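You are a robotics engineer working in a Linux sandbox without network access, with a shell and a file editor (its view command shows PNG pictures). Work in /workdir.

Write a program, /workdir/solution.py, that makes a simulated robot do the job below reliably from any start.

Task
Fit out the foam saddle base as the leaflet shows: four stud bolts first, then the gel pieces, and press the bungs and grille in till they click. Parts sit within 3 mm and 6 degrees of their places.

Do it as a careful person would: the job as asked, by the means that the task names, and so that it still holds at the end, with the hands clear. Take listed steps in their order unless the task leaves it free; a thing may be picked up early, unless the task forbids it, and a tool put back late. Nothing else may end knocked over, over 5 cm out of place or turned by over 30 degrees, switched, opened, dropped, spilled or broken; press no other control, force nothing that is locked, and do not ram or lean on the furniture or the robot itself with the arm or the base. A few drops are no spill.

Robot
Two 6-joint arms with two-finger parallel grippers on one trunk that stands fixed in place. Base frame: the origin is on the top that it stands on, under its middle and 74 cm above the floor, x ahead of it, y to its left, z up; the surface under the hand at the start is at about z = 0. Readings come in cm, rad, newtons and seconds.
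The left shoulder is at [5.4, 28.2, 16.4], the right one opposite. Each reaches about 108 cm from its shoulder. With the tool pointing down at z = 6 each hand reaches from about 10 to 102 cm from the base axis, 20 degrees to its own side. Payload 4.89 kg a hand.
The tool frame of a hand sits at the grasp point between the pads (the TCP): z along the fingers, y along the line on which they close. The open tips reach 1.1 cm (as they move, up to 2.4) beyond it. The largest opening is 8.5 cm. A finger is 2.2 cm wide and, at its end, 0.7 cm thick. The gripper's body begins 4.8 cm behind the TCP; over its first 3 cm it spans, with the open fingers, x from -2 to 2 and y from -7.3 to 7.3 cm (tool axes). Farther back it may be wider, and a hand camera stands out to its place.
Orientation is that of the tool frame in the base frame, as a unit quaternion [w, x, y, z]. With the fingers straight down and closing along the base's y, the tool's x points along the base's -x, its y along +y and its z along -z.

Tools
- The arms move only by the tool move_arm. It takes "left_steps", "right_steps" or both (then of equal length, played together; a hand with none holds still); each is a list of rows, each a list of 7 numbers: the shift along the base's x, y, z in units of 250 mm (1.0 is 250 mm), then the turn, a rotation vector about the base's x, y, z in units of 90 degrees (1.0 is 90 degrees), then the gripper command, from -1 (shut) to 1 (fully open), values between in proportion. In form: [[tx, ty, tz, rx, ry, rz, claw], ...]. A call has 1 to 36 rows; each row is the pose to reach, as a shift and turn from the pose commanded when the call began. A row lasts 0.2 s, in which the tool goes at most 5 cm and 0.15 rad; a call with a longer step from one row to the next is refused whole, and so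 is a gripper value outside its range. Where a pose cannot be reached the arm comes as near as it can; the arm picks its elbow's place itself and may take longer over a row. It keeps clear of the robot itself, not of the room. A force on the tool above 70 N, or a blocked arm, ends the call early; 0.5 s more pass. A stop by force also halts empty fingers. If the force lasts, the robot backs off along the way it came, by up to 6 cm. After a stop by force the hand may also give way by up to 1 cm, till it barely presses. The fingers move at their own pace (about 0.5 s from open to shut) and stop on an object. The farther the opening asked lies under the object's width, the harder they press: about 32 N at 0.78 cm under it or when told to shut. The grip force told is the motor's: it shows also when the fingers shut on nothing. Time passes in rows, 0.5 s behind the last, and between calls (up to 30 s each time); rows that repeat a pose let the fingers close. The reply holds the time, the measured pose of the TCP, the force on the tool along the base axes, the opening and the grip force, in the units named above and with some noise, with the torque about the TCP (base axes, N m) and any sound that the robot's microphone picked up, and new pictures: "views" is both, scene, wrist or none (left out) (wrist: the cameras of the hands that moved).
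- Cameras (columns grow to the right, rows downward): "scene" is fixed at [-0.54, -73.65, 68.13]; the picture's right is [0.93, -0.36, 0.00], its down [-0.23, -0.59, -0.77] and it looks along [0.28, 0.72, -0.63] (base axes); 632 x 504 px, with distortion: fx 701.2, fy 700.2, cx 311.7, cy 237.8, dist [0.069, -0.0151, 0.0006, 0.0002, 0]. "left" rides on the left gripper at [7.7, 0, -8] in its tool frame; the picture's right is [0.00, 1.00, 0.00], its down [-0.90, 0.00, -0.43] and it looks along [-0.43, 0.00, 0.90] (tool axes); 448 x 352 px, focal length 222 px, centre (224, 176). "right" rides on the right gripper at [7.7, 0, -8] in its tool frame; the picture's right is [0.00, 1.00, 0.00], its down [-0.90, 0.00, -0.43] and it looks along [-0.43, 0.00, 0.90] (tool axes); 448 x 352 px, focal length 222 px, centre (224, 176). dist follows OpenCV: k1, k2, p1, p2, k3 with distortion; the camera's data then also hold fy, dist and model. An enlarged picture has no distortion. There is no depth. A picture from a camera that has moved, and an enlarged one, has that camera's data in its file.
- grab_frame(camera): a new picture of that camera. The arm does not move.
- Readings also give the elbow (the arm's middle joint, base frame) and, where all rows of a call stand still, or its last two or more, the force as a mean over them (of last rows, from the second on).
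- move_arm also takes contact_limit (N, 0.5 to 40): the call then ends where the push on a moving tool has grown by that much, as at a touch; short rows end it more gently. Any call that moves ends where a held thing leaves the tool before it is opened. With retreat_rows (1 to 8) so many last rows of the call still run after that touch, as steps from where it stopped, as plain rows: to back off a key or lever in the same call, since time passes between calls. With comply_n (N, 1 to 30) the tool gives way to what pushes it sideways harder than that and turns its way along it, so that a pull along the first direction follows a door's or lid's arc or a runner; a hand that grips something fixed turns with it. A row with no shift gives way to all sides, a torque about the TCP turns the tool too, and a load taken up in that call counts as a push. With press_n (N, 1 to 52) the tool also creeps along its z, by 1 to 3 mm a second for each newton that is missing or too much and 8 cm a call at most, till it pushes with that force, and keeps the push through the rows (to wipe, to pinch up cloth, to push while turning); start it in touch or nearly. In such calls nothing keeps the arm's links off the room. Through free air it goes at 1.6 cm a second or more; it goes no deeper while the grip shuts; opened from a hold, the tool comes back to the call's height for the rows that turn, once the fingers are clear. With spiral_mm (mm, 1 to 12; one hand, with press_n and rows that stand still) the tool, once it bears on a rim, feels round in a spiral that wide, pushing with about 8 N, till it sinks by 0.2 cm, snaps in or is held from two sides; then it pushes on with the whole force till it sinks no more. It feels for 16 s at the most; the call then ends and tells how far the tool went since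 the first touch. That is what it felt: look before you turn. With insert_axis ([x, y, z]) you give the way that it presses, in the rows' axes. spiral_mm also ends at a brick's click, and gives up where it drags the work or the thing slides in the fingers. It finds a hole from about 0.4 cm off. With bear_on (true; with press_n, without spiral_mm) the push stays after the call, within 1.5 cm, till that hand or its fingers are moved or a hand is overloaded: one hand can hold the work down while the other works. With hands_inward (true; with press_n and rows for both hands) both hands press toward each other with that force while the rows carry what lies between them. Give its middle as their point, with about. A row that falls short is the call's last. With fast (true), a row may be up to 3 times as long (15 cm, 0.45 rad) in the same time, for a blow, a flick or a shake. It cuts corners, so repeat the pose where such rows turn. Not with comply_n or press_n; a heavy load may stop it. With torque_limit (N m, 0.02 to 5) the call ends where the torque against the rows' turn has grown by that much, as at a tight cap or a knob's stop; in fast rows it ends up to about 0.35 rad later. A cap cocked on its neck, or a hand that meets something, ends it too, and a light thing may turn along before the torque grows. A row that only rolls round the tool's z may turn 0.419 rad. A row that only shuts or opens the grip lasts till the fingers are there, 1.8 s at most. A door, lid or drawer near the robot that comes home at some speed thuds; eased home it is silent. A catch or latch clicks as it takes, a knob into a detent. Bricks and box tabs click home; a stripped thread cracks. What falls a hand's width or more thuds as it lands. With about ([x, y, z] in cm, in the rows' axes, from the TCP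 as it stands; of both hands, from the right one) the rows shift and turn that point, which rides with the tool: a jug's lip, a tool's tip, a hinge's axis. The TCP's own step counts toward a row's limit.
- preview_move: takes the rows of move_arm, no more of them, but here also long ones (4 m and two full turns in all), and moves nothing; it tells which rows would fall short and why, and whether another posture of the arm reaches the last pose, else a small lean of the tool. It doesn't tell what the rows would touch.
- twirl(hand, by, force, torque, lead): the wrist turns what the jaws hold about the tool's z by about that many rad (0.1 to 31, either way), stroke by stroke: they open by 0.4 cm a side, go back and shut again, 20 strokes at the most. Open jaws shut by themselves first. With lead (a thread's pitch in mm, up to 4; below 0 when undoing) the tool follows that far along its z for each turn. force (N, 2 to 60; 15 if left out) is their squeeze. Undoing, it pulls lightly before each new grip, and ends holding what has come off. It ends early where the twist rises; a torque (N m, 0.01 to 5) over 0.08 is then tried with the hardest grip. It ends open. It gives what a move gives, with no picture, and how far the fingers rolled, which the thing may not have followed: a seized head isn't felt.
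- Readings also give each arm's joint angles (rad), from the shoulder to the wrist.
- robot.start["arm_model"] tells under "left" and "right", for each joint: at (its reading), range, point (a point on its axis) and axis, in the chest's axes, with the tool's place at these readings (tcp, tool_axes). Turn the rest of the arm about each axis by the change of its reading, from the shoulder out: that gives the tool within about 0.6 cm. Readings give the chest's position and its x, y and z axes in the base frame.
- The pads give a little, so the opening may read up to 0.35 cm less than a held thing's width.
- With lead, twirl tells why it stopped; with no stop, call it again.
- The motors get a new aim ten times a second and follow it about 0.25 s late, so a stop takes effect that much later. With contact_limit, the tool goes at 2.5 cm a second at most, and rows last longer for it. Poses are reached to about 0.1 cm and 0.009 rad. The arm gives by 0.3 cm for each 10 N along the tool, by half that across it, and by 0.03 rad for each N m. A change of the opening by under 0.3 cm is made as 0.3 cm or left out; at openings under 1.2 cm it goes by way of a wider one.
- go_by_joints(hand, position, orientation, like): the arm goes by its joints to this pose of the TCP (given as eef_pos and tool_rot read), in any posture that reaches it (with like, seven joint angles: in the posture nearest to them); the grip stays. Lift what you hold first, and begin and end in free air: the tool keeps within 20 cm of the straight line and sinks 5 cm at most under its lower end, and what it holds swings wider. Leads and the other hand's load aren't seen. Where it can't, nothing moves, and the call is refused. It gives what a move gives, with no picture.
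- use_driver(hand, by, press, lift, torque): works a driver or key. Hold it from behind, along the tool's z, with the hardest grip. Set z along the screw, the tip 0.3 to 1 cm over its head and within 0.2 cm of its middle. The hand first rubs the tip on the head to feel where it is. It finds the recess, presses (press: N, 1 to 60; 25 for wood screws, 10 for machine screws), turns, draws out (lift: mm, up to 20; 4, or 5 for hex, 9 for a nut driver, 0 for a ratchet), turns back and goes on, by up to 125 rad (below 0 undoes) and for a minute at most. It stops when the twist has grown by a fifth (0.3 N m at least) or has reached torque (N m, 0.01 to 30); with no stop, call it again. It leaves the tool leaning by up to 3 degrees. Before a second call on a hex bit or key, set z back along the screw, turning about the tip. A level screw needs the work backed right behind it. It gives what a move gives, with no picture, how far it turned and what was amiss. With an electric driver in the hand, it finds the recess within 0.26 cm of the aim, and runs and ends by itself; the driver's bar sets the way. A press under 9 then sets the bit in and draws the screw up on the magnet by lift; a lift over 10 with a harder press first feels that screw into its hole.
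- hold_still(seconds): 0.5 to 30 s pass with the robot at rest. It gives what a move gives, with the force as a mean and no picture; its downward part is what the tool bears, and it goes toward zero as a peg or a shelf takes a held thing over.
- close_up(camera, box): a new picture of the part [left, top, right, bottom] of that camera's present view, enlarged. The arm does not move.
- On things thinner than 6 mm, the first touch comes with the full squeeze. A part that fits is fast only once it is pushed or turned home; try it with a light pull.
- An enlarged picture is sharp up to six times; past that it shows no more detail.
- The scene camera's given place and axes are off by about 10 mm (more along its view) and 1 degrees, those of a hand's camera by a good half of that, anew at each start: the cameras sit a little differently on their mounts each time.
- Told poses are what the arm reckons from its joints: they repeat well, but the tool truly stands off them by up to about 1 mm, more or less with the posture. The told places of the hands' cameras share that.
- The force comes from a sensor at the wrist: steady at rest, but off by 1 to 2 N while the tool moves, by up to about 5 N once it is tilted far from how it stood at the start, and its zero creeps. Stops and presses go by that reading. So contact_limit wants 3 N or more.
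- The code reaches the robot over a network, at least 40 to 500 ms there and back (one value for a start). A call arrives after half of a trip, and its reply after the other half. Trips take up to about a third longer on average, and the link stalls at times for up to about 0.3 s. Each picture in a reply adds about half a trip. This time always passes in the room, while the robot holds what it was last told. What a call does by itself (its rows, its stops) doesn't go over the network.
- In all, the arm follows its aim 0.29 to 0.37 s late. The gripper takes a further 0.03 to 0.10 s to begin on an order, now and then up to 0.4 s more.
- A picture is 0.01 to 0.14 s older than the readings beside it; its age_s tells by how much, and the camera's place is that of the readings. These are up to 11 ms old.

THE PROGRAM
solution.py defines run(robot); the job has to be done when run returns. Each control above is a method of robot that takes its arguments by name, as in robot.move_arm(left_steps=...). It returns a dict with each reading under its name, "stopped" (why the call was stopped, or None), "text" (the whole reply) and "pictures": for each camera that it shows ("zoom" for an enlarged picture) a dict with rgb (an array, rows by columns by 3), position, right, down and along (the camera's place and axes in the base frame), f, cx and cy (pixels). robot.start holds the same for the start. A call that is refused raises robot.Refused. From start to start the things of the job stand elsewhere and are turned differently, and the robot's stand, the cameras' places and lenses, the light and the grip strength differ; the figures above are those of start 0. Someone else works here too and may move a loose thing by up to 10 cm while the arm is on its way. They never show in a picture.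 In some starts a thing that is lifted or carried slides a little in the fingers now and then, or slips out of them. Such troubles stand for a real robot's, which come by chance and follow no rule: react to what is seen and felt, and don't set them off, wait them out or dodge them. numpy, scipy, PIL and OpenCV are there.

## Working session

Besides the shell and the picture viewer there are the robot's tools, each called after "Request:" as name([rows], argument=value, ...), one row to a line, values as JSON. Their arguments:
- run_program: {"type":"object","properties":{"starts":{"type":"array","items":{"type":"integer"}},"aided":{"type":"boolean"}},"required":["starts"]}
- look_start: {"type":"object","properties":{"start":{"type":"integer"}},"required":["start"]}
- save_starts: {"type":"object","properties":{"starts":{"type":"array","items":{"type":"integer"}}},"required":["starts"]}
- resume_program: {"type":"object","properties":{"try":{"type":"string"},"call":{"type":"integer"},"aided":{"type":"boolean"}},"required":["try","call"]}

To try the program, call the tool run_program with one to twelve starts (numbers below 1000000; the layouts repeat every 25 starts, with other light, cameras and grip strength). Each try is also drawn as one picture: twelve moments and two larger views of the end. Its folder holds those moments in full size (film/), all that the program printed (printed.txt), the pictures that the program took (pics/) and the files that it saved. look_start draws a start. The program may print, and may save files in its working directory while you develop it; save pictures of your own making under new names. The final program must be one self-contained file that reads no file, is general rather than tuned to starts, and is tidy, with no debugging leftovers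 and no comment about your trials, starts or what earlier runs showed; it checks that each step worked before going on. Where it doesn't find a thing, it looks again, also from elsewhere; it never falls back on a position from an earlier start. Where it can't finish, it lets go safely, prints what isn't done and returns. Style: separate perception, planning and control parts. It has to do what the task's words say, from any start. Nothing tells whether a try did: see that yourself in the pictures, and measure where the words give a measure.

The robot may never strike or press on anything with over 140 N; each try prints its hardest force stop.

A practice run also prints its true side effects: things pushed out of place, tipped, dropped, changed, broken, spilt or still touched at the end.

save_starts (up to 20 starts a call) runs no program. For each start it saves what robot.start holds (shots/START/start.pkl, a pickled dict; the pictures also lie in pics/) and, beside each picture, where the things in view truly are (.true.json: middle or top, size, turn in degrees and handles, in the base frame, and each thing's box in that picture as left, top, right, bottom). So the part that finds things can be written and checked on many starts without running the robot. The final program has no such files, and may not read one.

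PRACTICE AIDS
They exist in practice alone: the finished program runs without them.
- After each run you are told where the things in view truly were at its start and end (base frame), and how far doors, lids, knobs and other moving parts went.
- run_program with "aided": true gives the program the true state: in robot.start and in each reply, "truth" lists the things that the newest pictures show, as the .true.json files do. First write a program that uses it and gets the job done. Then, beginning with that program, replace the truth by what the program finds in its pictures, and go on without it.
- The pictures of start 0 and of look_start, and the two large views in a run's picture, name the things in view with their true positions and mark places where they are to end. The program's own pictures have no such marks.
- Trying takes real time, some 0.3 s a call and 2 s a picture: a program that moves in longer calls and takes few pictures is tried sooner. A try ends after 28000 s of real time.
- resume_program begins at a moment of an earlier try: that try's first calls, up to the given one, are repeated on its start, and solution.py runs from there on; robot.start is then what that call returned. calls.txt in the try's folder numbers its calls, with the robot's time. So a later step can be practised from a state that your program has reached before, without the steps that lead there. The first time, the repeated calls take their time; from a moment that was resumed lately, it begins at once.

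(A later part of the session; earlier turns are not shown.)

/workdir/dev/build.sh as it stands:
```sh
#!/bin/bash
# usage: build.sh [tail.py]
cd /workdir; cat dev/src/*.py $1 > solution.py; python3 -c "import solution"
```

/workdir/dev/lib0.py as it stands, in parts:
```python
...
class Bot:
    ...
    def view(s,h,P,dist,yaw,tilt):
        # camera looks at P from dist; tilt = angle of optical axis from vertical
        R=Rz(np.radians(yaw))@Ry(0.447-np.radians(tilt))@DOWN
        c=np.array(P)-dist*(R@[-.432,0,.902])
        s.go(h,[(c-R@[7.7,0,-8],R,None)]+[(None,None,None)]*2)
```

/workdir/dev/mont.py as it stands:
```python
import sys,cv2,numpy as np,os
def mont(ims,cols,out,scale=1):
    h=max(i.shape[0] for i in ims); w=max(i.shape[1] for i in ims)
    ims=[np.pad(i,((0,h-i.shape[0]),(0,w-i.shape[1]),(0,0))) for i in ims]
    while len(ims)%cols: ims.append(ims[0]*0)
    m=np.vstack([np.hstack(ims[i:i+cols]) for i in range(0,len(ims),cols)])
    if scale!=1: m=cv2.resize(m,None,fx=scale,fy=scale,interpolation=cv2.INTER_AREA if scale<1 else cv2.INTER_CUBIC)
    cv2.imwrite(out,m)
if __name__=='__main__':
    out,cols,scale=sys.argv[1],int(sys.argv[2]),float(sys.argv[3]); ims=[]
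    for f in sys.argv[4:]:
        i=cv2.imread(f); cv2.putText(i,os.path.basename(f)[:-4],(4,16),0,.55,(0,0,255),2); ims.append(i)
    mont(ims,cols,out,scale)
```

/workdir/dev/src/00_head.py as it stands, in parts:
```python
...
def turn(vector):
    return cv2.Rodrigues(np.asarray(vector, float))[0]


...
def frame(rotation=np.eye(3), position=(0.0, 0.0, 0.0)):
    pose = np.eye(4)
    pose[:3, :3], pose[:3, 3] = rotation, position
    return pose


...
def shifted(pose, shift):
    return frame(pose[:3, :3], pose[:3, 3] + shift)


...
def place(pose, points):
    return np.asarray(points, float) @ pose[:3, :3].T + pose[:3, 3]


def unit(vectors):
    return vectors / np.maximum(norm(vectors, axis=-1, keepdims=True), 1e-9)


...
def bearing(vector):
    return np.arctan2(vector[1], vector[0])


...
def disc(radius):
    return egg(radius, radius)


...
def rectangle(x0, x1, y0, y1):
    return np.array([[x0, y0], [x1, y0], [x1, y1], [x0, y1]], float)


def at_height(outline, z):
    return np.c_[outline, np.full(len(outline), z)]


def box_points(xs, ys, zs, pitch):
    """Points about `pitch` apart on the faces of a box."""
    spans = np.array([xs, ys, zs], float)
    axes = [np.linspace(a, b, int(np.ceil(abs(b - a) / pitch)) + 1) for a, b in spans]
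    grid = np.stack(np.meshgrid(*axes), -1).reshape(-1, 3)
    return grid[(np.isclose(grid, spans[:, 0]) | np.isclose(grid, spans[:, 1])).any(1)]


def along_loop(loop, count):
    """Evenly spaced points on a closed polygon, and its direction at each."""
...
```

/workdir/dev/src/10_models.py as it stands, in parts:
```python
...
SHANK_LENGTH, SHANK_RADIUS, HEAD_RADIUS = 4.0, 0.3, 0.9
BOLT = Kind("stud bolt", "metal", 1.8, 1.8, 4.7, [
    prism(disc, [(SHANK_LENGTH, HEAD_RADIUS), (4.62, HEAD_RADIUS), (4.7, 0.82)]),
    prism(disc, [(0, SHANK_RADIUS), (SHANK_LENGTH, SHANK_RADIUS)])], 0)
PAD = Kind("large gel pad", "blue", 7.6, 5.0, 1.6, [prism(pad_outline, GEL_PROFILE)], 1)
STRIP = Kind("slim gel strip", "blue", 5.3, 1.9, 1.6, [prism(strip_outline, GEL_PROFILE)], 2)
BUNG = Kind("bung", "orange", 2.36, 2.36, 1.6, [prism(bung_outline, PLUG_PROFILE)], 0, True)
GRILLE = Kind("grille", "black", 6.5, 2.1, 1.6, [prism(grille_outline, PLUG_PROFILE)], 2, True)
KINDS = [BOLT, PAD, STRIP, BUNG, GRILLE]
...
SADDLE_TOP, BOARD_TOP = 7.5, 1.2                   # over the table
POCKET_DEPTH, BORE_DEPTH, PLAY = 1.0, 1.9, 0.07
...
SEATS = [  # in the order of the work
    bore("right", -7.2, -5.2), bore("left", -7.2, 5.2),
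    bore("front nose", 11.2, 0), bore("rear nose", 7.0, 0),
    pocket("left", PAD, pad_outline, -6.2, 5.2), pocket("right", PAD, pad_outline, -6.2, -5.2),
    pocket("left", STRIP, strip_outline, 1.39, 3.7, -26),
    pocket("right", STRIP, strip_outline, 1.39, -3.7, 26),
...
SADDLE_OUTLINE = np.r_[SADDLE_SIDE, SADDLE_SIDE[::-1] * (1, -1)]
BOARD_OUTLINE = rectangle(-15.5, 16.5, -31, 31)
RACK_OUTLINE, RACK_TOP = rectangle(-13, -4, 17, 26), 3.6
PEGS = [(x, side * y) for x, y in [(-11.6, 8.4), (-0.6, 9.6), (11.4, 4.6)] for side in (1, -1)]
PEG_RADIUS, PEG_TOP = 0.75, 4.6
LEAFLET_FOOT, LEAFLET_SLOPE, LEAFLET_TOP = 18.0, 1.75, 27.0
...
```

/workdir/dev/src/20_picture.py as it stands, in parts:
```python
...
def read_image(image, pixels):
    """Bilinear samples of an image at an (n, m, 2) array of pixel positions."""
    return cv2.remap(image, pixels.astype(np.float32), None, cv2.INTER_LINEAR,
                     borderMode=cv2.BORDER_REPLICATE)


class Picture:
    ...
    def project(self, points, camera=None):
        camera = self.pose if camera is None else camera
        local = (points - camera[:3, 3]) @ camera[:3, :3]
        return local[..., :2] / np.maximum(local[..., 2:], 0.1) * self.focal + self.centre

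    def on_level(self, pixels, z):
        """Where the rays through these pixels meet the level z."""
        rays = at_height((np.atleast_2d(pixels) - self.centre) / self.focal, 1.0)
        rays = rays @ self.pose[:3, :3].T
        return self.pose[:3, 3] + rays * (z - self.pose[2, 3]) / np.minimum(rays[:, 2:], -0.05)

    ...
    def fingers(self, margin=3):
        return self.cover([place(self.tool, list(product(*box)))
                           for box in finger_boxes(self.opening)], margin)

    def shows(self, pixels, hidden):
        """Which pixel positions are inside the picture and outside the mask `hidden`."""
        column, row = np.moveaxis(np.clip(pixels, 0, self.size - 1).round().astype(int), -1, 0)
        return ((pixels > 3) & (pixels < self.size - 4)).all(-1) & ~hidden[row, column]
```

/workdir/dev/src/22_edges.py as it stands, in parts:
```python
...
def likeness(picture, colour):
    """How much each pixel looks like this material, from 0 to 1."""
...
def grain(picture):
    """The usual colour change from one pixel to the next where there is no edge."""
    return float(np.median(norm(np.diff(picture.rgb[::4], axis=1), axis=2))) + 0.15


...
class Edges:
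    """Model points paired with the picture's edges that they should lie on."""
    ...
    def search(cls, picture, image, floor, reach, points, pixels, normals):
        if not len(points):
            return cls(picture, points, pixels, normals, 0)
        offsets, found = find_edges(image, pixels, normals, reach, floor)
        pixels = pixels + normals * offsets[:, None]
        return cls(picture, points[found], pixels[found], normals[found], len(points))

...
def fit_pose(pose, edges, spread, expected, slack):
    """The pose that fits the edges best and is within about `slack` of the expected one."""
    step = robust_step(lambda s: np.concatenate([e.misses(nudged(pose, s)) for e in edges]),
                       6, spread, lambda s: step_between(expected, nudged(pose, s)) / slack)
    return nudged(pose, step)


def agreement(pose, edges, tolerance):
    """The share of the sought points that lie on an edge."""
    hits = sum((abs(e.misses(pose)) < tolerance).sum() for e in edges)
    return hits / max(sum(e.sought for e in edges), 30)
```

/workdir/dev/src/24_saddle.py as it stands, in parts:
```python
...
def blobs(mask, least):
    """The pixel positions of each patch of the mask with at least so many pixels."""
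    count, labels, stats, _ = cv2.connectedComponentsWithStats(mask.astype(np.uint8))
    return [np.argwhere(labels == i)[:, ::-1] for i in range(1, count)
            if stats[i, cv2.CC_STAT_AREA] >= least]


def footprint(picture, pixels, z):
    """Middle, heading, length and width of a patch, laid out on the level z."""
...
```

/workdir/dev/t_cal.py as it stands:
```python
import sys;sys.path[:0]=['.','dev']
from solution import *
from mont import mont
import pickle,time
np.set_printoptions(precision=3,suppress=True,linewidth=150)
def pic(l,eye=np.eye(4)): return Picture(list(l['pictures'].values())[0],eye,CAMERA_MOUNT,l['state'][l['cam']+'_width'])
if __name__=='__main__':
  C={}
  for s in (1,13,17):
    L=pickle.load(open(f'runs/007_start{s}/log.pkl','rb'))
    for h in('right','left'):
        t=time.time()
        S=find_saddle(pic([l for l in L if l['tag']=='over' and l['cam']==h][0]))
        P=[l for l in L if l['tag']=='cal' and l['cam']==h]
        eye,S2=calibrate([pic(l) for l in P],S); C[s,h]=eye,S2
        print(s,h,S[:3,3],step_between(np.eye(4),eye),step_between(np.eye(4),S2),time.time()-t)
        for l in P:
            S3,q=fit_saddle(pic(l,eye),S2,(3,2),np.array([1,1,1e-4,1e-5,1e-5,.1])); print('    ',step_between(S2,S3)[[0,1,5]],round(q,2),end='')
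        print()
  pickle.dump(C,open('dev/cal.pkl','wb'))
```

```bash
cd /workdir; cat > dev/src/15_terrain.py <<'E'
@dataclass(eq=False)
class Part:
    """A loose part as it was last seen."""
    kind: Kind
    pose: np.ndarray
    quality: float = 1.0

    @property
    def middle(self):
        return self.kind.middle(self.pose)

    @property
    def solids(self):
        return [place(self.pose, solid) for solid in self.kind.solids]


class Terrain:
    """A height map of the table with the board, the saddle, the leaflet and given parts."""
    PITCH, CORNER, CELLS = 0.1, np.array([-50.0, -75.0]), (1500, 1000)

    def __init__(self, saddle, parts=()):
        self.saddle, self.to_saddle = saddle, inv(saddle)
        self.map = np.zeros(self.CELLS, np.float32)
        ahead = self.CORNER[0] + self.PITCH * np.arange(self.CELLS[1]) - LEAFLET_FOOT
        self.raise_to(rectangle(LEAFLET_FOOT, 50, -36, 36), 1.0)
        self.map *= np.clip(1 + ahead * LEAFLET_SLOPE, 0, LEAFLET_TOP).astype(np.float32)
        self.raise_to(BOARD_OUTLINE, BOARD_TOP)
        self.raise_to(RACK_OUTLINE, RACK_TOP)
        for peg in PEGS:
            self.raise_to(disc(PEG_RADIUS) + peg, PEG_TOP)
        self.raise_to(SADDLE_OUTLINE, SADDLE_TOP)
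        for seat in SEATS:
            cv2.fillPoly(self.map, [self.cells(seat.rim)], SADDLE_TOP - POCKET_DEPTH)
        for solid in (solid for part in parts for solid in part.solids):
            outline = cv2.convexHull(place(self.to_saddle, solid)[:, :2].astype(np.float32))
            self.raise_to(outline[:, 0], solid[:, 2].max())
        self.widened = {0: self.map}

    def cells(self, local):
        cells = ((local[..., :2] - self.CORNER) / self.PITCH).round().astype(np.int32)
        return np.clip(cells, 0, np.array(self.CELLS[::-1], np.int32) - 1)

    def raise_to(self, outline, z):
        cells = self.cells(outline)
        (left, top), (right, bottom) = cells.min(0), cells.max(0) + 1
        patch = self.map[top:bottom, left:right]
        shape = cv2.fillPoly(np.zeros_like(patch), [cells - cells.min(0)], float(z))
        np.maximum(patch, shape, out=patch)

    def height(self, points, radius=0):
        """The greatest height within a radius of each point."""
        if radius not in self.widened:
            size = 2 * round(radius / self.PITCH) + 1
            brush = cv2.getStructuringElement(cv2.MORPH_ELLIPSE, (size, size))
            self.widened[radius] = cv2.dilate(self.map, brush)
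        cells = self.cells(place(self.to_saddle, points))
        return self.widened[radius][cells[..., 1], cells[..., 0]]

    def clearance(self, points, radius=0):
        return (points[..., 2] - self.height(points, radius)).min()

    def hides(self, points, camera):
        """Which points cannot be seen from the camera's position."""
        way = points + unit(camera - points) * np.array([0.1, 0.7, 1.5, 2.5, 4, 6])[:, None, None]
        return (way[..., 2] < self.height(way) - 0.25).any(0)

    def in_work_area(self, point):
        x, y, _ = place(self.to_saddle, point)
        return -40 < x < LEAFLET_FOOT + (12 if abs(y) > 34 else 0.5) and abs(y) < 58

    def under(self, picture, pixel, lift):
        """The point on a pixel's ray that lies `lift` over the terrain."""
        levels = (SADDLE_TOP, SADDLE_TOP - POCKET_DEPTH, RACK_TOP, BOARD_TOP, 0.0)
        for level in levels:
            point = picture.on_level(pixel, level + lift)[0]
            if self.height(point) > level - 0.05:
                break
        return point


E
cat > dev/src/26_parts.py <<'E'
def silhouette(picture, solids, pose, spacing=0.12):
    """Points on the outline of convex solids at a pose, their pixels and outward normals."""
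    hulls = []
    for solid in solids:
        corners = picture.project(place(pose, solid))
        order = cv2.convexHull(corners.astype(np.float32), returnPoints=False)[:, 0]
        sides = unit(np.roll(corners[order], -1, 0) - corners[order])
        hulls.append((solid[order], corners[order], np.c_[sides[:, 1], -sides[:, 0]]))
    outlines = []
    for loop, _, _ in hulls:
        girth = norm(loop - np.roll(loop, 1, 0), axis=1).sum()
        points, directions = along_loop(loop, int(girth / spacing) + 1)
        pixels = picture.project(place(pose, points))
        ahead = unit(picture.project(place(pose, points + 0.01 * directions)) - pixels)
        outer = np.ones(len(points), bool)
        for other, corners, normals in hulls:
            if other is not loop:
                outer &= (pixels @ normals.T - (corners * normals).sum(1)).max(1) > 1
        outlines.append((points[outer], pixels[outer], np.c_[ahead[:, 1], -ahead[:, 0]][outer]))
    return [np.vstack(each) for each in zip(*outlines)]


class Tracker:
    """Fits the outline of one kind of part to a set of pictures."""

    def __init__(self, kind, pictures, terrain=None):
        self.kind, self.pictures, self.terrain = kind, pictures, terrain
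        self.hidden = [p.fingers() for p in pictures]
        self.plain = [(p.rgb, 2.5 * grain(p)) for p in pictures]
        self.tinted = (self.plain if kind.colour in ("metal", "black") else
                       [(likeness(p, kind.colour), 0.06) for p in pictures])

    def edges(self, pose, reach, images):
        found = []
        for picture, hidden, (image, floor) in zip(self.pictures, self.hidden, images):
            points, pixels, normals = silhouette(picture, self.kind.solids, pose)
            seen = picture.shows(pixels, hidden)
            if self.terrain:
                seen &= ~self.terrain.hides(place(pose, points), picture.pose[:3, 3])
            span = np.clip(reach * picture.scale(pose[:3, 3]), 2, 60)
            found.append(Edges.search(picture, image, floor, span,
                                      points[seen], pixels[seen], normals[seen]))
        return found

    def fit(self, pose, slack, coarse=(), fine=(0.12, 0.08, 0.05), expected=None):
        """The part found near a pose; the reaches say how far each round looks, in cm."""
        expected = pose if expected is None else expected
        scale = np.median([p.scale(pose[:3, 3]) for p in self.pictures])
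        for reaches, images in ((coarse, self.tinted), (fine, self.plain)):
            for reach in reaches:
                edges = self.edges(pose, reach, images)
                pose = fit_pose(pose, edges, max(reach * scale, 2) / 3, expected, slack)
        tolerance = max(0.6, 0.02 * scale)
        quality = np.mean([agreement(pose, edges, k * tolerance) for k in (0.5, 1, 2)])
        return Part(self.kind, pose, quality)


LOOSE_SLACK = np.array([1, 1, 0.3, 0.1, 0.1, 0.5])


def about_middle(kind, rotation, middle):
    return frame(rotation, middle - rotation[:, 2] * kind.height / 2)


def rest_turns(kind, yaw):
    """The ways in which a part may lie along a heading, the upright ones first."""
    if kind is BUNG:
        return [np.eye(3)] + [turn(Z * a) @ turn(Y * np.pi / 2) for a in np.arange(4) * np.pi / 4]
    if kind is PAD:
        return [turn(Z * (yaw + way)) @ turn(X * roll) for roll in (0, np.pi) for way in (0, np.pi)]
    return [turn(Z * yaw) @ turn(X * roll * np.pi / 2) for roll in (0, 1, -1, 2)]


def find_coloured(kind, pictures, terrain, wanted):
    """Parts of a kind that stands out by its colour, at places where wanted(point) holds."""
    tracker, parts = Tracker(kind, pictures, terrain), []
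    for picture, hidden in zip(pictures, tracker.hidden):
        scale = picture.focal / max(picture.pose[2, 3], 10)
        brush = cv2.getStructuringElement(cv2.MORPH_ELLIPSE, (2 * int(0.2 * scale) + 1,) * 2)
        like = likeness(picture, kind.colour) * ~hidden
        for level in (0.5, 0.95, 0.15):
            mask = cv2.morphologyEx((like > level).astype(np.uint8), cv2.MORPH_CLOSE, brush)
            for pixels in blobs(cv2.morphologyEx(mask, cv2.MORPH_OPEN, brush), scale ** 2):
                z = terrain.under(picture, pixels.mean(0), kind.height / 2)[2]
                middle, yaw, length, width = footprint(picture, pixels, z)
                if (-1.3 < length - kind.length < 2.2 and -1.2 < width - kind.width < 1.8
                        and wanted(middle) and all(norm(middle - p.middle) > 1.8 for p in parts)):
                    fits = [tracker.fit(about_middle(kind, rotation, middle), LOOSE_SLACK,
                                        (0.6, 0.4, 0.3, 0.2)) for rotation in rest_turns(kind, yaw)]
                    best = max(fits, key=lambda p: p.quality + 0.04 * (p.pose[2, 2] > 0.8))
                    if best.quality > 0.45:
                        parts.append(best)
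    return parts


def edge_field(picture, blur):
    """Edge direction as a doubled angle, at most 1 long however strong the edge is."""
    dx, dy = (cv2.Sobel(picture.rgb, cv2.CV_32F, *order) / 8 for order in ((1, 0), (0, 1)))
    doubled = np.dstack([(dx * dx - dy * dy).sum(2), 2 * (dx * dy).sum(2)])
    energy = (dx * dx + dy * dy).sum(2, keepdims=True) + (3 * grain(picture)) ** 2
    return cv2.GaussianBlur(doubled / energy, (0, 0), blur).view(np.complex64)[..., 0]


def glints(picture, terrain):
    """Places where something small and colourless stands out from its surroundings."""
    scale = picture.focal / max(picture.pose[2, 3], 10)
    around = cv2.medianBlur(picture.rgb.astype(np.uint8), min(2 * int(2.2 * scale) + 1, 201))
    odd = norm(picture.rgb - around, axis=2) > 28
    mask = odd & (likeness(picture, "metal") > 0.5) & ~picture.fingers()
    return [terrain.under(picture, pixel, lift) for pixels in blobs(mask, 0.12 * scale ** 2)
            for pixel in pixels[len(pixels) // 8::max(int(scale ** 2), len(pixels) // 4)]
            for lift in (0.6, 2.3, 4.5)]


def bolt_stances(terrain, spot):
    """How a bolt may rest near a spot: rotation, solids to look for, height of its middle."""
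    ring = spot + at_height(np.r_[disc(1.5), disc(4)], 0)
    levels = {round(float(z), 1) for z in terrain.height(ring)}
    for level in sorted(levels & {0.0, BOARD_TOP, RACK_TOP, SADDLE_TOP - POCKET_DEPTH, SADDLE_TOP}):
        if level <= RACK_TOP:
            yield np.eye(3), BOLT.solids[:1], min(level, BOARD_TOP) + BOLT.height / 2
        yield turn(X * np.pi), BOLT.solids, level + BOLT.height / 2
        leans = [(81, 0.65)]
        if any(0.5 < other - level < 1.5 for other in levels):
            leans += [(105, 1.4), (65, 1.3)]
        for (tilt, height), yaw in product(leans, np.radians(range(0, 360, 10))):
            yield turn(Z * yaw) @ turn(Y * np.radians(tilt)), BOLT.solids, level + height


def find_bolts(pictures, terrain, wanted):
    """Bolts, found by sliding their outline over the edges around each glint."""
    tracker, cell = Tracker(BOLT, pictures, terrain), 3.0
    fields = [edge_field(p, 0.07 * p.focal / max(p.pose[2, 3], 10)) * ~hidden
              for p, hidden in zip(pictures, tracker.hidden)]
    cells = {tuple(np.round(spot[:2] / cell)) for p in pictures for spot in glints(p, terrain)
             if wanted(spot)}
    steps = np.arange(-cell / 2, cell / 2, 0.15)
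    grid = at_height(np.array(list(product(steps, steps))), 0)
    guesses = []
    for spot in (np.r_[np.array(index) * cell, 0] for index in sorted(cells)):
        views = [(p, f) for p, f, hidden in zip(pictures, fields, tracker.hidden)
                 if p.shows(p.project(spot + grid[::21] + Z * (terrain.height(spot) + 2)), hidden).any()]
        scored = []
        for rotation, solids, height in bolt_stances(terrain, spot) if views else ():
            middle = spot + Z * height
            pose, score, weight = about_middle(BOLT, rotation, middle), 0, 0.3
            for picture, edges in views:
                _, pixels, normals = silhouette(picture, solids, pose, 0.3)
                slide = picture.project(middle + grid) - picture.project(middle)
                at = (pixels + slide[:, None]).round().astype(int)
                inside = ((at >= 0) & (at < picture.size)).all(2)
                seen = edges[at[..., 1] * inside, at[..., 0] * inside] * inside
                score = score + (seen @ (normals[:, 0] - 1j * normals[:, 1]) ** 2).real / len(pixels)
                weight = weight + inside.mean(1)
            score = score / np.maximum(weight, 1.3)
            scored.append((score.max(), shifted(pose, grid[score.argmax()])))
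        guesses += sorted(scored, key=lambda guess: -guess[0])[:3]
    parts = []
    for score, pose in sorted(guesses, key=lambda guess: -guess[0])[:40]:
        if score > 0.15:
            part = tracker.fit(pose, np.array([0.5, 0.5, 0.1, 0.02, 0.02, 0.01]), (0.25, 0.2))
            part.score = score
            part.metal = metal_share(part, pictures)
            parts.append(part)
    kept = []
    for part in sorted(parts, key=lambda p: -p.quality - p.score):
        if part.quality > 0.35 and all(norm(bolt_head(part) - bolt_head(k)) > 1.6 for k in kept):
            kept.append(part)
    return kept


def bolt_head(part):
    return place(part.pose, Z * (SHANK_LENGTH + BOLT.height) / 2)


def metal_share(part, pictures):
    """How much the head of a supposed bolt looks like metal."""
    points, shares = bolt_head(part) + box_points(*[(-0.3, 0.3)] * 3, 0.3), []
    for picture in pictures:
        pixels = picture.project(points)
        if picture.shows(pixels, picture.fingers()).all():
            shares.append(read_image(likeness(picture, "metal"), pixels[None]).mean())
    return np.mean(shares) if shares else 0.0


def find_parts(kind, pictures, terrain, wanted):
    if kind is BOLT:
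        return find_bolts(pictures, terrain, wanted)
    return find_coloured(kind, pictures, terrain, wanted)


E
dev/build.sh; cat > dev/t_sv.py <<'E'
from t_cal import *
C=pickle.load(open('dev/cal.pkl','rb'))
NM={'stud bolt':BOLT,'large gel pad':PAD,'slim gel strip':STRIP,'orange bung':BUNG,'vent grille':GRILLE}
def draw(p,parts,im=None):
    im=p.rgb[:,:,::-1].astype(np.uint8).copy() if im is None else im
    for q in parts:
        for u in silhouette(p,q.kind.solids,q.pose,.2)[1]: cv2.circle(im,tuple(np.clip(u,-99,999).round().astype(int)),0,(0,0,255),-1)
    return im
def show(q,T):
    t=min([t for t in T if NM.get(t['name']) is q.kind],key=lambda t:norm(q.middle-t['centre']),default=None)
    print('   ',q.kind.name,q.middle.round(2),'yaw %.0f tilt %.0f q %.2f'%(np.degrees(bearing(q.pose[:3,0])),np.degrees(np.arccos(q.pose[2,2].clip(-1,1))),q.quality),[round(float(getattr(q,k)),2) for k in('score','metal') if hasattr(q,k)],'|',*(((q.middle-t['centre']).round(2),t['yaw']+90,t['tilt']) if t and norm(q.middle-t['centre'])<2 else ['FALSE']))
if __name__=='__main__':
  for s in (1,13,17):
    L=pickle.load(open(f'runs/007_start{s}/log.pkl','rb'))
    for h in('right','left'):
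        eye,S=C[s,h]; ls=[l for l in L if l['tag']=='survey' and l['cam']==h]; P=[pic(l,eye) for l in ls]; ter=Terrain(S)
        T=[t for l in ls for t in l['truth']]
        for k in KINDS:
            t=time.time(); F=find_parts(k,P,ter,ter.in_work_area); print(s,h,k.name,round(time.time()-t,1))
            for q in F: show(q,T)
  ims=[]
  for l in [l for l in L if l['cam']=='right' and l['tag'] in('survey','cal')][1:6:4]:
    eye,S=C[17,'right']; p=pic(l,eye); im=cv2.resize(p.rgb[:,:,::-1].astype(np.uint8),None,fx=1.7,fy=1.7)
    for o,z in [(SADDLE_OUTLINE,4.5),(BOARD_OUTLINE,1.2),(RACK_OUTLINE,RACK_TOP)]+[(disc(PEG_RADIUS)+q,PEG_TOP) for q in PEGS]:
        cv2.polylines(im,[((p.project(place(S,along_loop(at_height(o,z-7.5),300)[0]))+.5)*1.7-.5).round().astype(np.int32)],True,(0,0,255))
    ims.append(im)
  mont(ims,2,'view/a.png')
E
python3 dev/t_sv.py
```

```text
1 right stud bolt 14.5
    stud bolt [14.12 23.95  3.55] yaw -0 tilt 0 q 0.61 [0.57, 1.0] | [ 0.12 -0.05 -0.05] 0.0 0
    stud bolt [19.18 24.01  3.53] yaw 0 tilt 0 q 0.51 [0.53, 1.0] | [ 0.18  0.01 -0.07] 0.0 0
    stud bolt [13.29 30.16  2.35] yaw 0 tilt 0 q 0.53 [0.43, 0.98] | [-0.71  1.16 -1.25] 0.0 0
    stud bolt [42.45 24.93  3.57] yaw 0 tilt 179 q 0.59 [0.37, 1.0] | FALSE
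    stud bolt [14.06 28.96  3.52] yaw 0 tilt 1 q 0.54 [0.41, 1.0] | [ 0.06 -0.04 -0.08] 0.0 0
    stud bolt [18.92 29.46  3.55] yaw -0 tilt 0 q 0.57 [0.35, 0.0] | [-0.08  0.46 -0.05] 0.0 0
    stud bolt [14.04 20.64  4.8 ] yaw -180 tilt 81 q 0.50 [0.41, 0.53] | FALSE
    stud bolt [-1.28  2.54  0.57] yaw 180 tilt 81 q 0.57 [0.33, 0.29] | FALSE
    stud bolt [19.49 20.61  4.85] yaw -0 tilt 82 q 0.50 [0.34, 0.1] | FALSE
    stud bolt [18.79 20.82  4.29] yaw -180 tilt 81 q 0.47 [0.35, 0.02] | FALSE
    stud bolt [19.31 21.42  2.56] yaw -0 tilt 82 q 0.46 [0.36, 0.02] | FALSE
    stud bolt [14.01 21.59  2.12] yaw -180 tilt 81 q 0.45 [0.37, 0.14] | FALSE
    stud bolt [15.34 27.98  3.55] yaw 0 tilt 0 q 0.41 [0.39, 0.18] | [ 1.34 -1.02 -0.05] 0.0 0
    stud bolt [21.67 24.52  1.91] yaw 90 tilt 81 q 0.44 [0.32, 0.0] | FALSE
    stud bolt [13.6  13.48  3.49] yaw 0 tilt 0 q 0.42 [0.33, 0.65] | FALSE
    stud bolt [-0.77  4.1   0.84] yaw 0 tilt 81 q 0.36 [0.34, 1.0] | FALSE
1 right large gel pad 0.0
1 right slim gel strip 0.0
1 right bung 0.2
    bung [26.58 22.    1.96] yaw -10 tilt 1 q 0.85 [] | [ 0.08 -0.   -0.04] 0.0 0
    bung [29.11 34.33  2.05] yaw -4 tilt 1 q 0.95 [] | [ 0.11 -0.07  0.05] -25.0 0
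1 right grille 0.4
    grille [21.69 -4.48  9.4 ] yaw 17 tilt 90 q 0.49 [] | FALSE
    grille [13.68 33.81  2.04] yaw 2 tilt 3 q 0.84 [] | FALSE
1 left stud bolt 18.6
    stud bolt [11.45  4.69  7.69] yaw 100 tilt 65 q 0.68 [0.52, 0.0] | FALSE
    stud bolt [11.47  5.61  7.46] yaw -90 tilt 105 q 0.65 [0.53, 0.0] | FALSE
    stud bolt [13.46 -1.88  1.39] yaw -80 tilt 65 q 0.69 [0.45, 0.39] | FALSE
    stud bolt [  4.86 -11.66   3.56] yaw 0 tilt 179 q 0.49 [0.54, 0.2] | FALSE
    stud bolt [-1.76 -2.44  0.72] yaw -180 tilt 81 q 0.55 [0.41, 0.67] | FALSE
    stud bolt [  4.63 -11.47   2.36] yaw -0 tilt 0 q 0.39 [0.51, 0.31] | FALSE
    stud bolt [  6.63 -21.29   1.22] yaw -0 tilt 80 q 0.47 [0.44, 0.99] | FALSE
    stud bolt [13.77 -5.47  8.04] yaw 160 tilt 65 q 0.48 [0.41, 0.36] | FALSE
    stud bolt [-2.66 -2.32  2.4 ] yaw 0 tilt 1 q 0.50 [0.39, 0.0] | FALSE
    stud bolt [  7.06 -34.03   0.57] yaw -0 tilt 82 q 0.50 [0.38, 0.0] | FALSE
    stud bolt [ -1.51 -40.33   0.78] yaw -110 tilt 81 q 0.48 [0.39, 0.0] | FALSE
    stud bolt [  3.48 -21.78   0.97] yaw -160 tilt 82 q 0.48 [0.37, 0.54] | FALSE
    stud bolt [  2.5  -22.26   2.34] yaw 0 tilt 1 q 0.45 [0.37, 0.0] | FALSE
    stud bolt [ -1.08 -38.83   0.57] yaw -120 tilt 81 q 0.43 [0.38, 0.0] | FALSE
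    stud bolt [11.82 -1.25  7.71] yaw -90 tilt 65 q 0.40 [0.37, 0.38] | FALSE
    stud bolt [  7.76 -26.14   1.2 ] yaw 30 tilt 65 q 0.41 [0.37, 0.06] | FALSE
    stud bolt [16.37 -6.52  7.89] yaw 180 tilt 64 q 0.38 [0.39, 0.3] | FALSE
    stud bolt [  3.08 -13.14   1.23] yaw 100 tilt 81 q 0.39 [0.37, 1.0] | FALSE
    stud bolt [-8.4  -0.12  1.07] yaw 180 tilt 81 q 0.36 [0.38, 0.0] | FALSE
    stud bolt [ 8.75 11.29  1.09] yaw -90 tilt 105 q 0.36 [0.37, 0.0] | FALSE
1 left large gel pad 0.2
    large gel pad [  5.46 -14.26   0.37] yaw -84 tilt 8 q 0.87 [] | [ 0.16 -0.06 -0.43] -84.0 0
    large gel pad [  5.2  -23.85   0.29] yaw 172 tilt 3 q 0.92 [] | [ 0.1  -0.25 -0.51] 173.0 0
1 left slim gel strip 0.0
1 left bung 0.0
1 left grille 0.1
    grille [  0.61 -38.7    0.86] yaw 68 tilt 9 q 0.71 [] | FALSE
13 right stud bolt 17.7
    stud bolt [24.05 19.06  3.5 ] yaw 0 tilt 1 q 0.57 [0.66, 1.0] | [ 0.05  0.06 -0.1 ] 0.0 0
    stud bolt [55.   -1.23  2.35] yaw -0 tilt 0 q 0.64 [0.59, 0.0] | FALSE
    stud bolt [54.84 19.51  3.56] yaw -0 tilt 0 q 0.63 [0.6, 0.0] | FALSE
    stud bolt [29.05 19.04  3.58] yaw 0 tilt 0 q 0.57 [0.66, 0.96] | [ 0.05  0.04 -0.02] 0.0 0
    stud bolt [47.49 26.39  3.57] yaw -0 tilt 1 q 0.43 [0.69, 0.0] | FALSE
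    stud bolt [29.03 23.95  3.6 ] yaw 0 tilt 1 q 0.51 [0.56, 1.0] | [ 0.03 -0.05  0.  ] 0.0 0
    stud bolt [54.48 24.78  2.52] yaw -100 tilt 65 q 0.57 [0.38, 0.8] | FALSE
    stud bolt [23.51  8.72  3.66] yaw -0 tilt 179 q 0.50 [0.43, 0.3] | FALSE
    stud bolt [22.07 19.1   1.76] yaw -90 tilt 81 q 0.53 [0.38, 0.0] | FALSE
    stud bolt [54.34  4.39  2.87] yaw 90 tilt 105 q 0.53 [0.35, 1.0] | FALSE
    stud bolt [54.17 16.82  2.51] yaw -80 tilt 65 q 0.50 [0.36, 0.0] | FALSE
    stud bolt [19.91 22.81  1.93] yaw -10 tilt 81 q 0.49 [0.35, 0.0] | [ 0.71 -0.69  0.53] -5.0 105
    stud bolt [53.63  7.71  1.9 ] yaw -100 tilt 65 q 0.48 [0.35, 0.98] | FALSE
    stud bolt [23.96  8.97  3.46] yaw 0 tilt 0 q 0.43 [0.37, 0.23] | FALSE
    stud bolt [54.38 -1.08  1.11] yaw 100 tilt 65 q 0.40 [0.39, 0.96] | FALSE
    stud bolt [19.23 20.37  1.22] yaw 90 tilt 65 q 0.40 [0.34, 1.0] | FALSE
13 right large gel pad 0.0
13 right slim gel strip 0.0
13 right bung 0.2
    bung [36.56 17.05  2.01] yaw 6 tilt 4 q 0.72 [] | [0.06 0.05 0.01] 0.0 0
    bung [47.84 27.58  1.89] yaw -11 tilt 2 q 0.85 [] | [ 0.04  0.08 -0.11] 187.0 0
13 right grille 0.3
    grille [20.17 20.26  1.82] yaw -88 tilt 18 q 0.46 [] | FALSE
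    grille [41.37 18.6   2.15] yaw -83 tilt 70 q 0.63 [] | [0.47 0.1  0.15] -83.0 0
13 left stud bolt 9.5
    stud bolt [23.55 -8.74  3.63] yaw -0 tilt 179 q 0.52 [0.43, 0.34] | FALSE
    stud bolt [ 33.84 -32.63   1.34] yaw 40 tilt 65 q 0.49 [0.33, 1.0] | FALSE
    stud bolt [51.81  6.18  1.51] yaw -90 tilt 105 q 0.51 [0.3, 0.88] | FALSE
    stud bolt [52.33  8.5   1.21] yaw -90 tilt 105 q 0.50 [0.3, 0.0] | FALSE
    stud bolt [22.56  3.54  7.78] yaw -100 tilt 104 q 0.48 [0.31, 0.0] | FALSE
    stud bolt [24.07 -9.04  3.63] yaw 0 tilt 1 q 0.45 [0.33, 0.22] | FALSE
    stud bolt [51.41  1.86  2.34] yaw 0 tilt 180 q 0.46 [0.31, 0.47] | FALSE
    stud bolt [51.69  7.5   2.62] yaw -90 tilt 105 q 0.44 [0.31, 0.0] | FALSE
    stud bolt [36.52  4.73  7.12] yaw 160 tilt 80 q 0.36 [0.37, 0.0] | FALSE
    stud bolt [51.79  7.09  1.85] yaw -90 tilt 81 q 0.42 [0.3, 0.85] | FALSE
    stud bolt [46.82 -4.61  3.59] yaw 0 tilt 178 q 0.42 [0.3, 0.0] | FALSE
    stud bolt [22.38  2.68  8.36] yaw 80 tilt 81 q 0.41 [0.3, 0.0] | FALSE
    stud bolt [31.08 -9.88  7.25] yaw 10 tilt 81 q 0.38 [0.33, 0.0] | FALSE
    stud bolt [ 32.08 -29.86   1.6 ] yaw 150 tilt 105 q 0.42 [0.29, 0.6] | FALSE
    stud bolt [25.33 -6.    7.83] yaw -90 tilt 66 q 0.35 [0.31, 0.0] | FALSE
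    stud bolt [50.3   1.94  1.44] yaw -100 tilt 105 q 0.36 [0.3, 0.75] | FALSE
13 left large gel pad 0.2
    large gel pad [ 25.51 -17.09   1.94] yaw 19 tilt 2 q 0.48 [] | [ 0.01 -0.09 -0.06] 20.0 0
    large gel pad [ 29.21 -31.98   1.38] yaw 12 tilt 23 q 0.86 [] | [-0.09 -0.28 -0.42] 12.0 24
13 left slim gel strip 0.6
    slim gel strip [ 42.14 -16.27   1.96] yaw -68 tilt 7 q 0.49 [] | [ 0.04 -0.07 -0.04] -66.0 0
    slim gel strip [ 37.02 -22.14   1.88] yaw -14 tilt 7 q 0.70 [] | [ 0.02 -0.14 -0.12] -12.0 0
13 left bung 0.0
13 left grille 0.5
    grille [ 43.39 -16.68   0.57] yaw -63 tilt 81 q 0.47 [] | FALSE
17 right stud bolt 16.6
    stud bolt [20.08 21.51  3.51] yaw 0 tilt 1 q 0.57 [0.7, 1.0] | [-0.02  0.11 -0.09] 57.0 0
    stud bolt [29.28 15.56  3.61] yaw 0 tilt 2 q 0.60 [0.6, 1.0] | [-0.02  0.06  0.01] 254.0 0
    stud bolt [28.98 24.07  3.58] yaw 0 tilt 1 q 0.53 [0.6, 1.0] | [-0.02  0.07 -0.02] 0.0 0
    stud bolt [14.88 26.93  2.42] yaw -0 tilt 2 q 0.58 [0.54, 1.0] | [0.08 0.03 0.02] -54.0 0
    stud bolt [54.84  8.57  2.35] yaw -0 tilt 0 q 0.63 [0.46, 0.0] | FALSE
    stud bolt [23.43  8.81  3.65] yaw -0 tilt 180 q 0.62 [0.45, 0.23] | FALSE
    stud bolt [48.06  2.98  1.2 ] yaw 140 tilt 65 q 0.59 [0.35, 0.1] | FALSE
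    stud bolt [26.75 16.25  3.94] yaw -0 tilt 82 q 0.52 [0.33, 0.69] | FALSE
    stud bolt [53.27  7.8   2.17] yaw 90 tilt 81 q 0.51 [0.34, 0.95] | FALSE
    stud bolt [15.52 27.04  2.28] yaw 0 tilt 178 q 0.48 [0.36, 1.0] | [ 0.72  0.14 -0.12] -54.0 0
    stud bolt [23.84  9.14  3.39] yaw 0 tilt 2 q 0.50 [0.33, 0.27] | FALSE
    stud bolt [42.95 16.14  3.61] yaw 0 tilt 3 q 0.50 [0.33, 0.2] | FALSE
    stud bolt [47.77  4.36  7.83] yaw 120 tilt 65 q 0.47 [0.33, 0.12] | FALSE
    stud bolt [16.14 -6.5   2.35] yaw -0 tilt 1 q 0.47 [0.32, 0.0] | FALSE
    stud bolt [ 2.84 34.66  0.67] yaw -40 tilt 81 q 0.41 [0.37, 1.0] | FALSE
    stud bolt [16.52 -7.17  0.66] yaw 180 tilt 81 q 0.44 [0.32, 0.0] | FALSE
    stud bolt [21.46 19.19  2.11] yaw -90 tilt 81 q 0.41 [0.32, 0.21] | FALSE
    stud bolt [25.83 16.18  2.05] yaw -10 tilt 80 q 0.36 [0.35, 0.55] | FALSE
    stud bolt [53.15  4.17  2.22] yaw -100 tilt 65 q 0.36 [0.34, 1.0] | FALSE
    stud bolt [54.69 10.63  1.  ] yaw -0 tilt 105 q 0.37 [0.32, 1.0] | FALSE
17 right large gel pad 0.0
17 right slim gel strip 0.0
17 right bung 0.2
    bung [36.47 17.13  2.  ] yaw 2 tilt 2 q 0.76 [] | [-0.03  0.13 -0.  ] 0.0 0
    bung [38.66 23.93  2.02] yaw 2 tilt 3 q 0.86 [] | [-0.04  0.13  0.02] -71.0 0
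17 right grille 0.4
    grille [25.13 15.98  1.69] yaw -1 tilt 83 q 0.50 [] | FALSE
    grille [44.97 17.09  2.13] yaw 14 tilt 4 q 0.85 [] | [-0.03  0.09  0.13] 15.0 0
    grille [20.74 20.14  1.19] yaw 90 tilt 4 q 0.62 [] | FALSE
17 left stud bolt 9.6
    stud bolt [ 36.91 -33.33   1.18] yaw 30 tilt 106 q 0.48 [0.4, 0.0] | FALSE
    stud bolt [23.5  -8.66  3.56] yaw 0 tilt 180 q 0.48 [0.38, 0.01] | FALSE
    stud bolt [ 28.29 -32.55   0.29] yaw 50 tilt 80 q 0.49 [0.33, 0.22] | FALSE
    stud bolt [ 17.04 -12.6    0.71] yaw -0 tilt 82 q 0.43 [0.38, 0.92] | FALSE
    stud bolt [ 37.46 -16.58   1.34] yaw 100 tilt 81 q 0.41 [0.39, 0.08] | FALSE
    stud bolt [ 37.7  -16.59   2.05] yaw -80 tilt 81 q 0.36 [0.42, 0.0] | FALSE
    stud bolt [ 37.05 -33.15   0.69] yaw 10 tilt 81 q 0.37 [0.41, 0.0] | FALSE
    stud bolt [24.98 -5.47  7.93] yaw -110 tilt 65 q 0.41 [0.36, 0.11] | FALSE
    stud bolt [ 16.51 -12.91   1.3 ] yaw -20 tilt 66 q 0.40 [0.37, 1.0] | FALSE
    stud bolt [ 28.29 -10.35   7.49] yaw -170 tilt 64 q 0.39 [0.34, 0.11] | FALSE
    stud bolt [19.29 -9.5   1.24] yaw -100 tilt 65 q 0.37 [0.34, 0.09] | FALSE
    stud bolt [24.12 -8.85  8.63] yaw -40 tilt 105 q 0.36 [0.32, 0.43] | FALSE
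17 left large gel pad 0.2
    large gel pad [16.68 -9.21  1.25] yaw 36 tilt 8 q 0.75 [] | [-0.02  0.09 -0.15] 34.0 11
    large gel pad [ 25.62 -30.36   1.77] yaw 62 tilt 4 q 0.70 [] | [ 0.02 -0.06 -0.23] 61.0 0
17 left slim gel strip 0.5
    slim gel strip [ 38.09 -16.51   1.8 ] yaw -79 tilt 6 q 0.58 [] | [ 0.09  0.09 -0.2 ] -80.0 0
    slim gel strip [ 37.11 -33.49   1.08] yaw 22 tilt 90 q 0.89 [] | [0.11 0.11 0.08] 20.0 90
17 left bung 0.0
17 left grille 0.5
    grille [ 18.75 -10.43  -0.71] yaw 53 tilt 89 q 0.52 [] | FALSE
```

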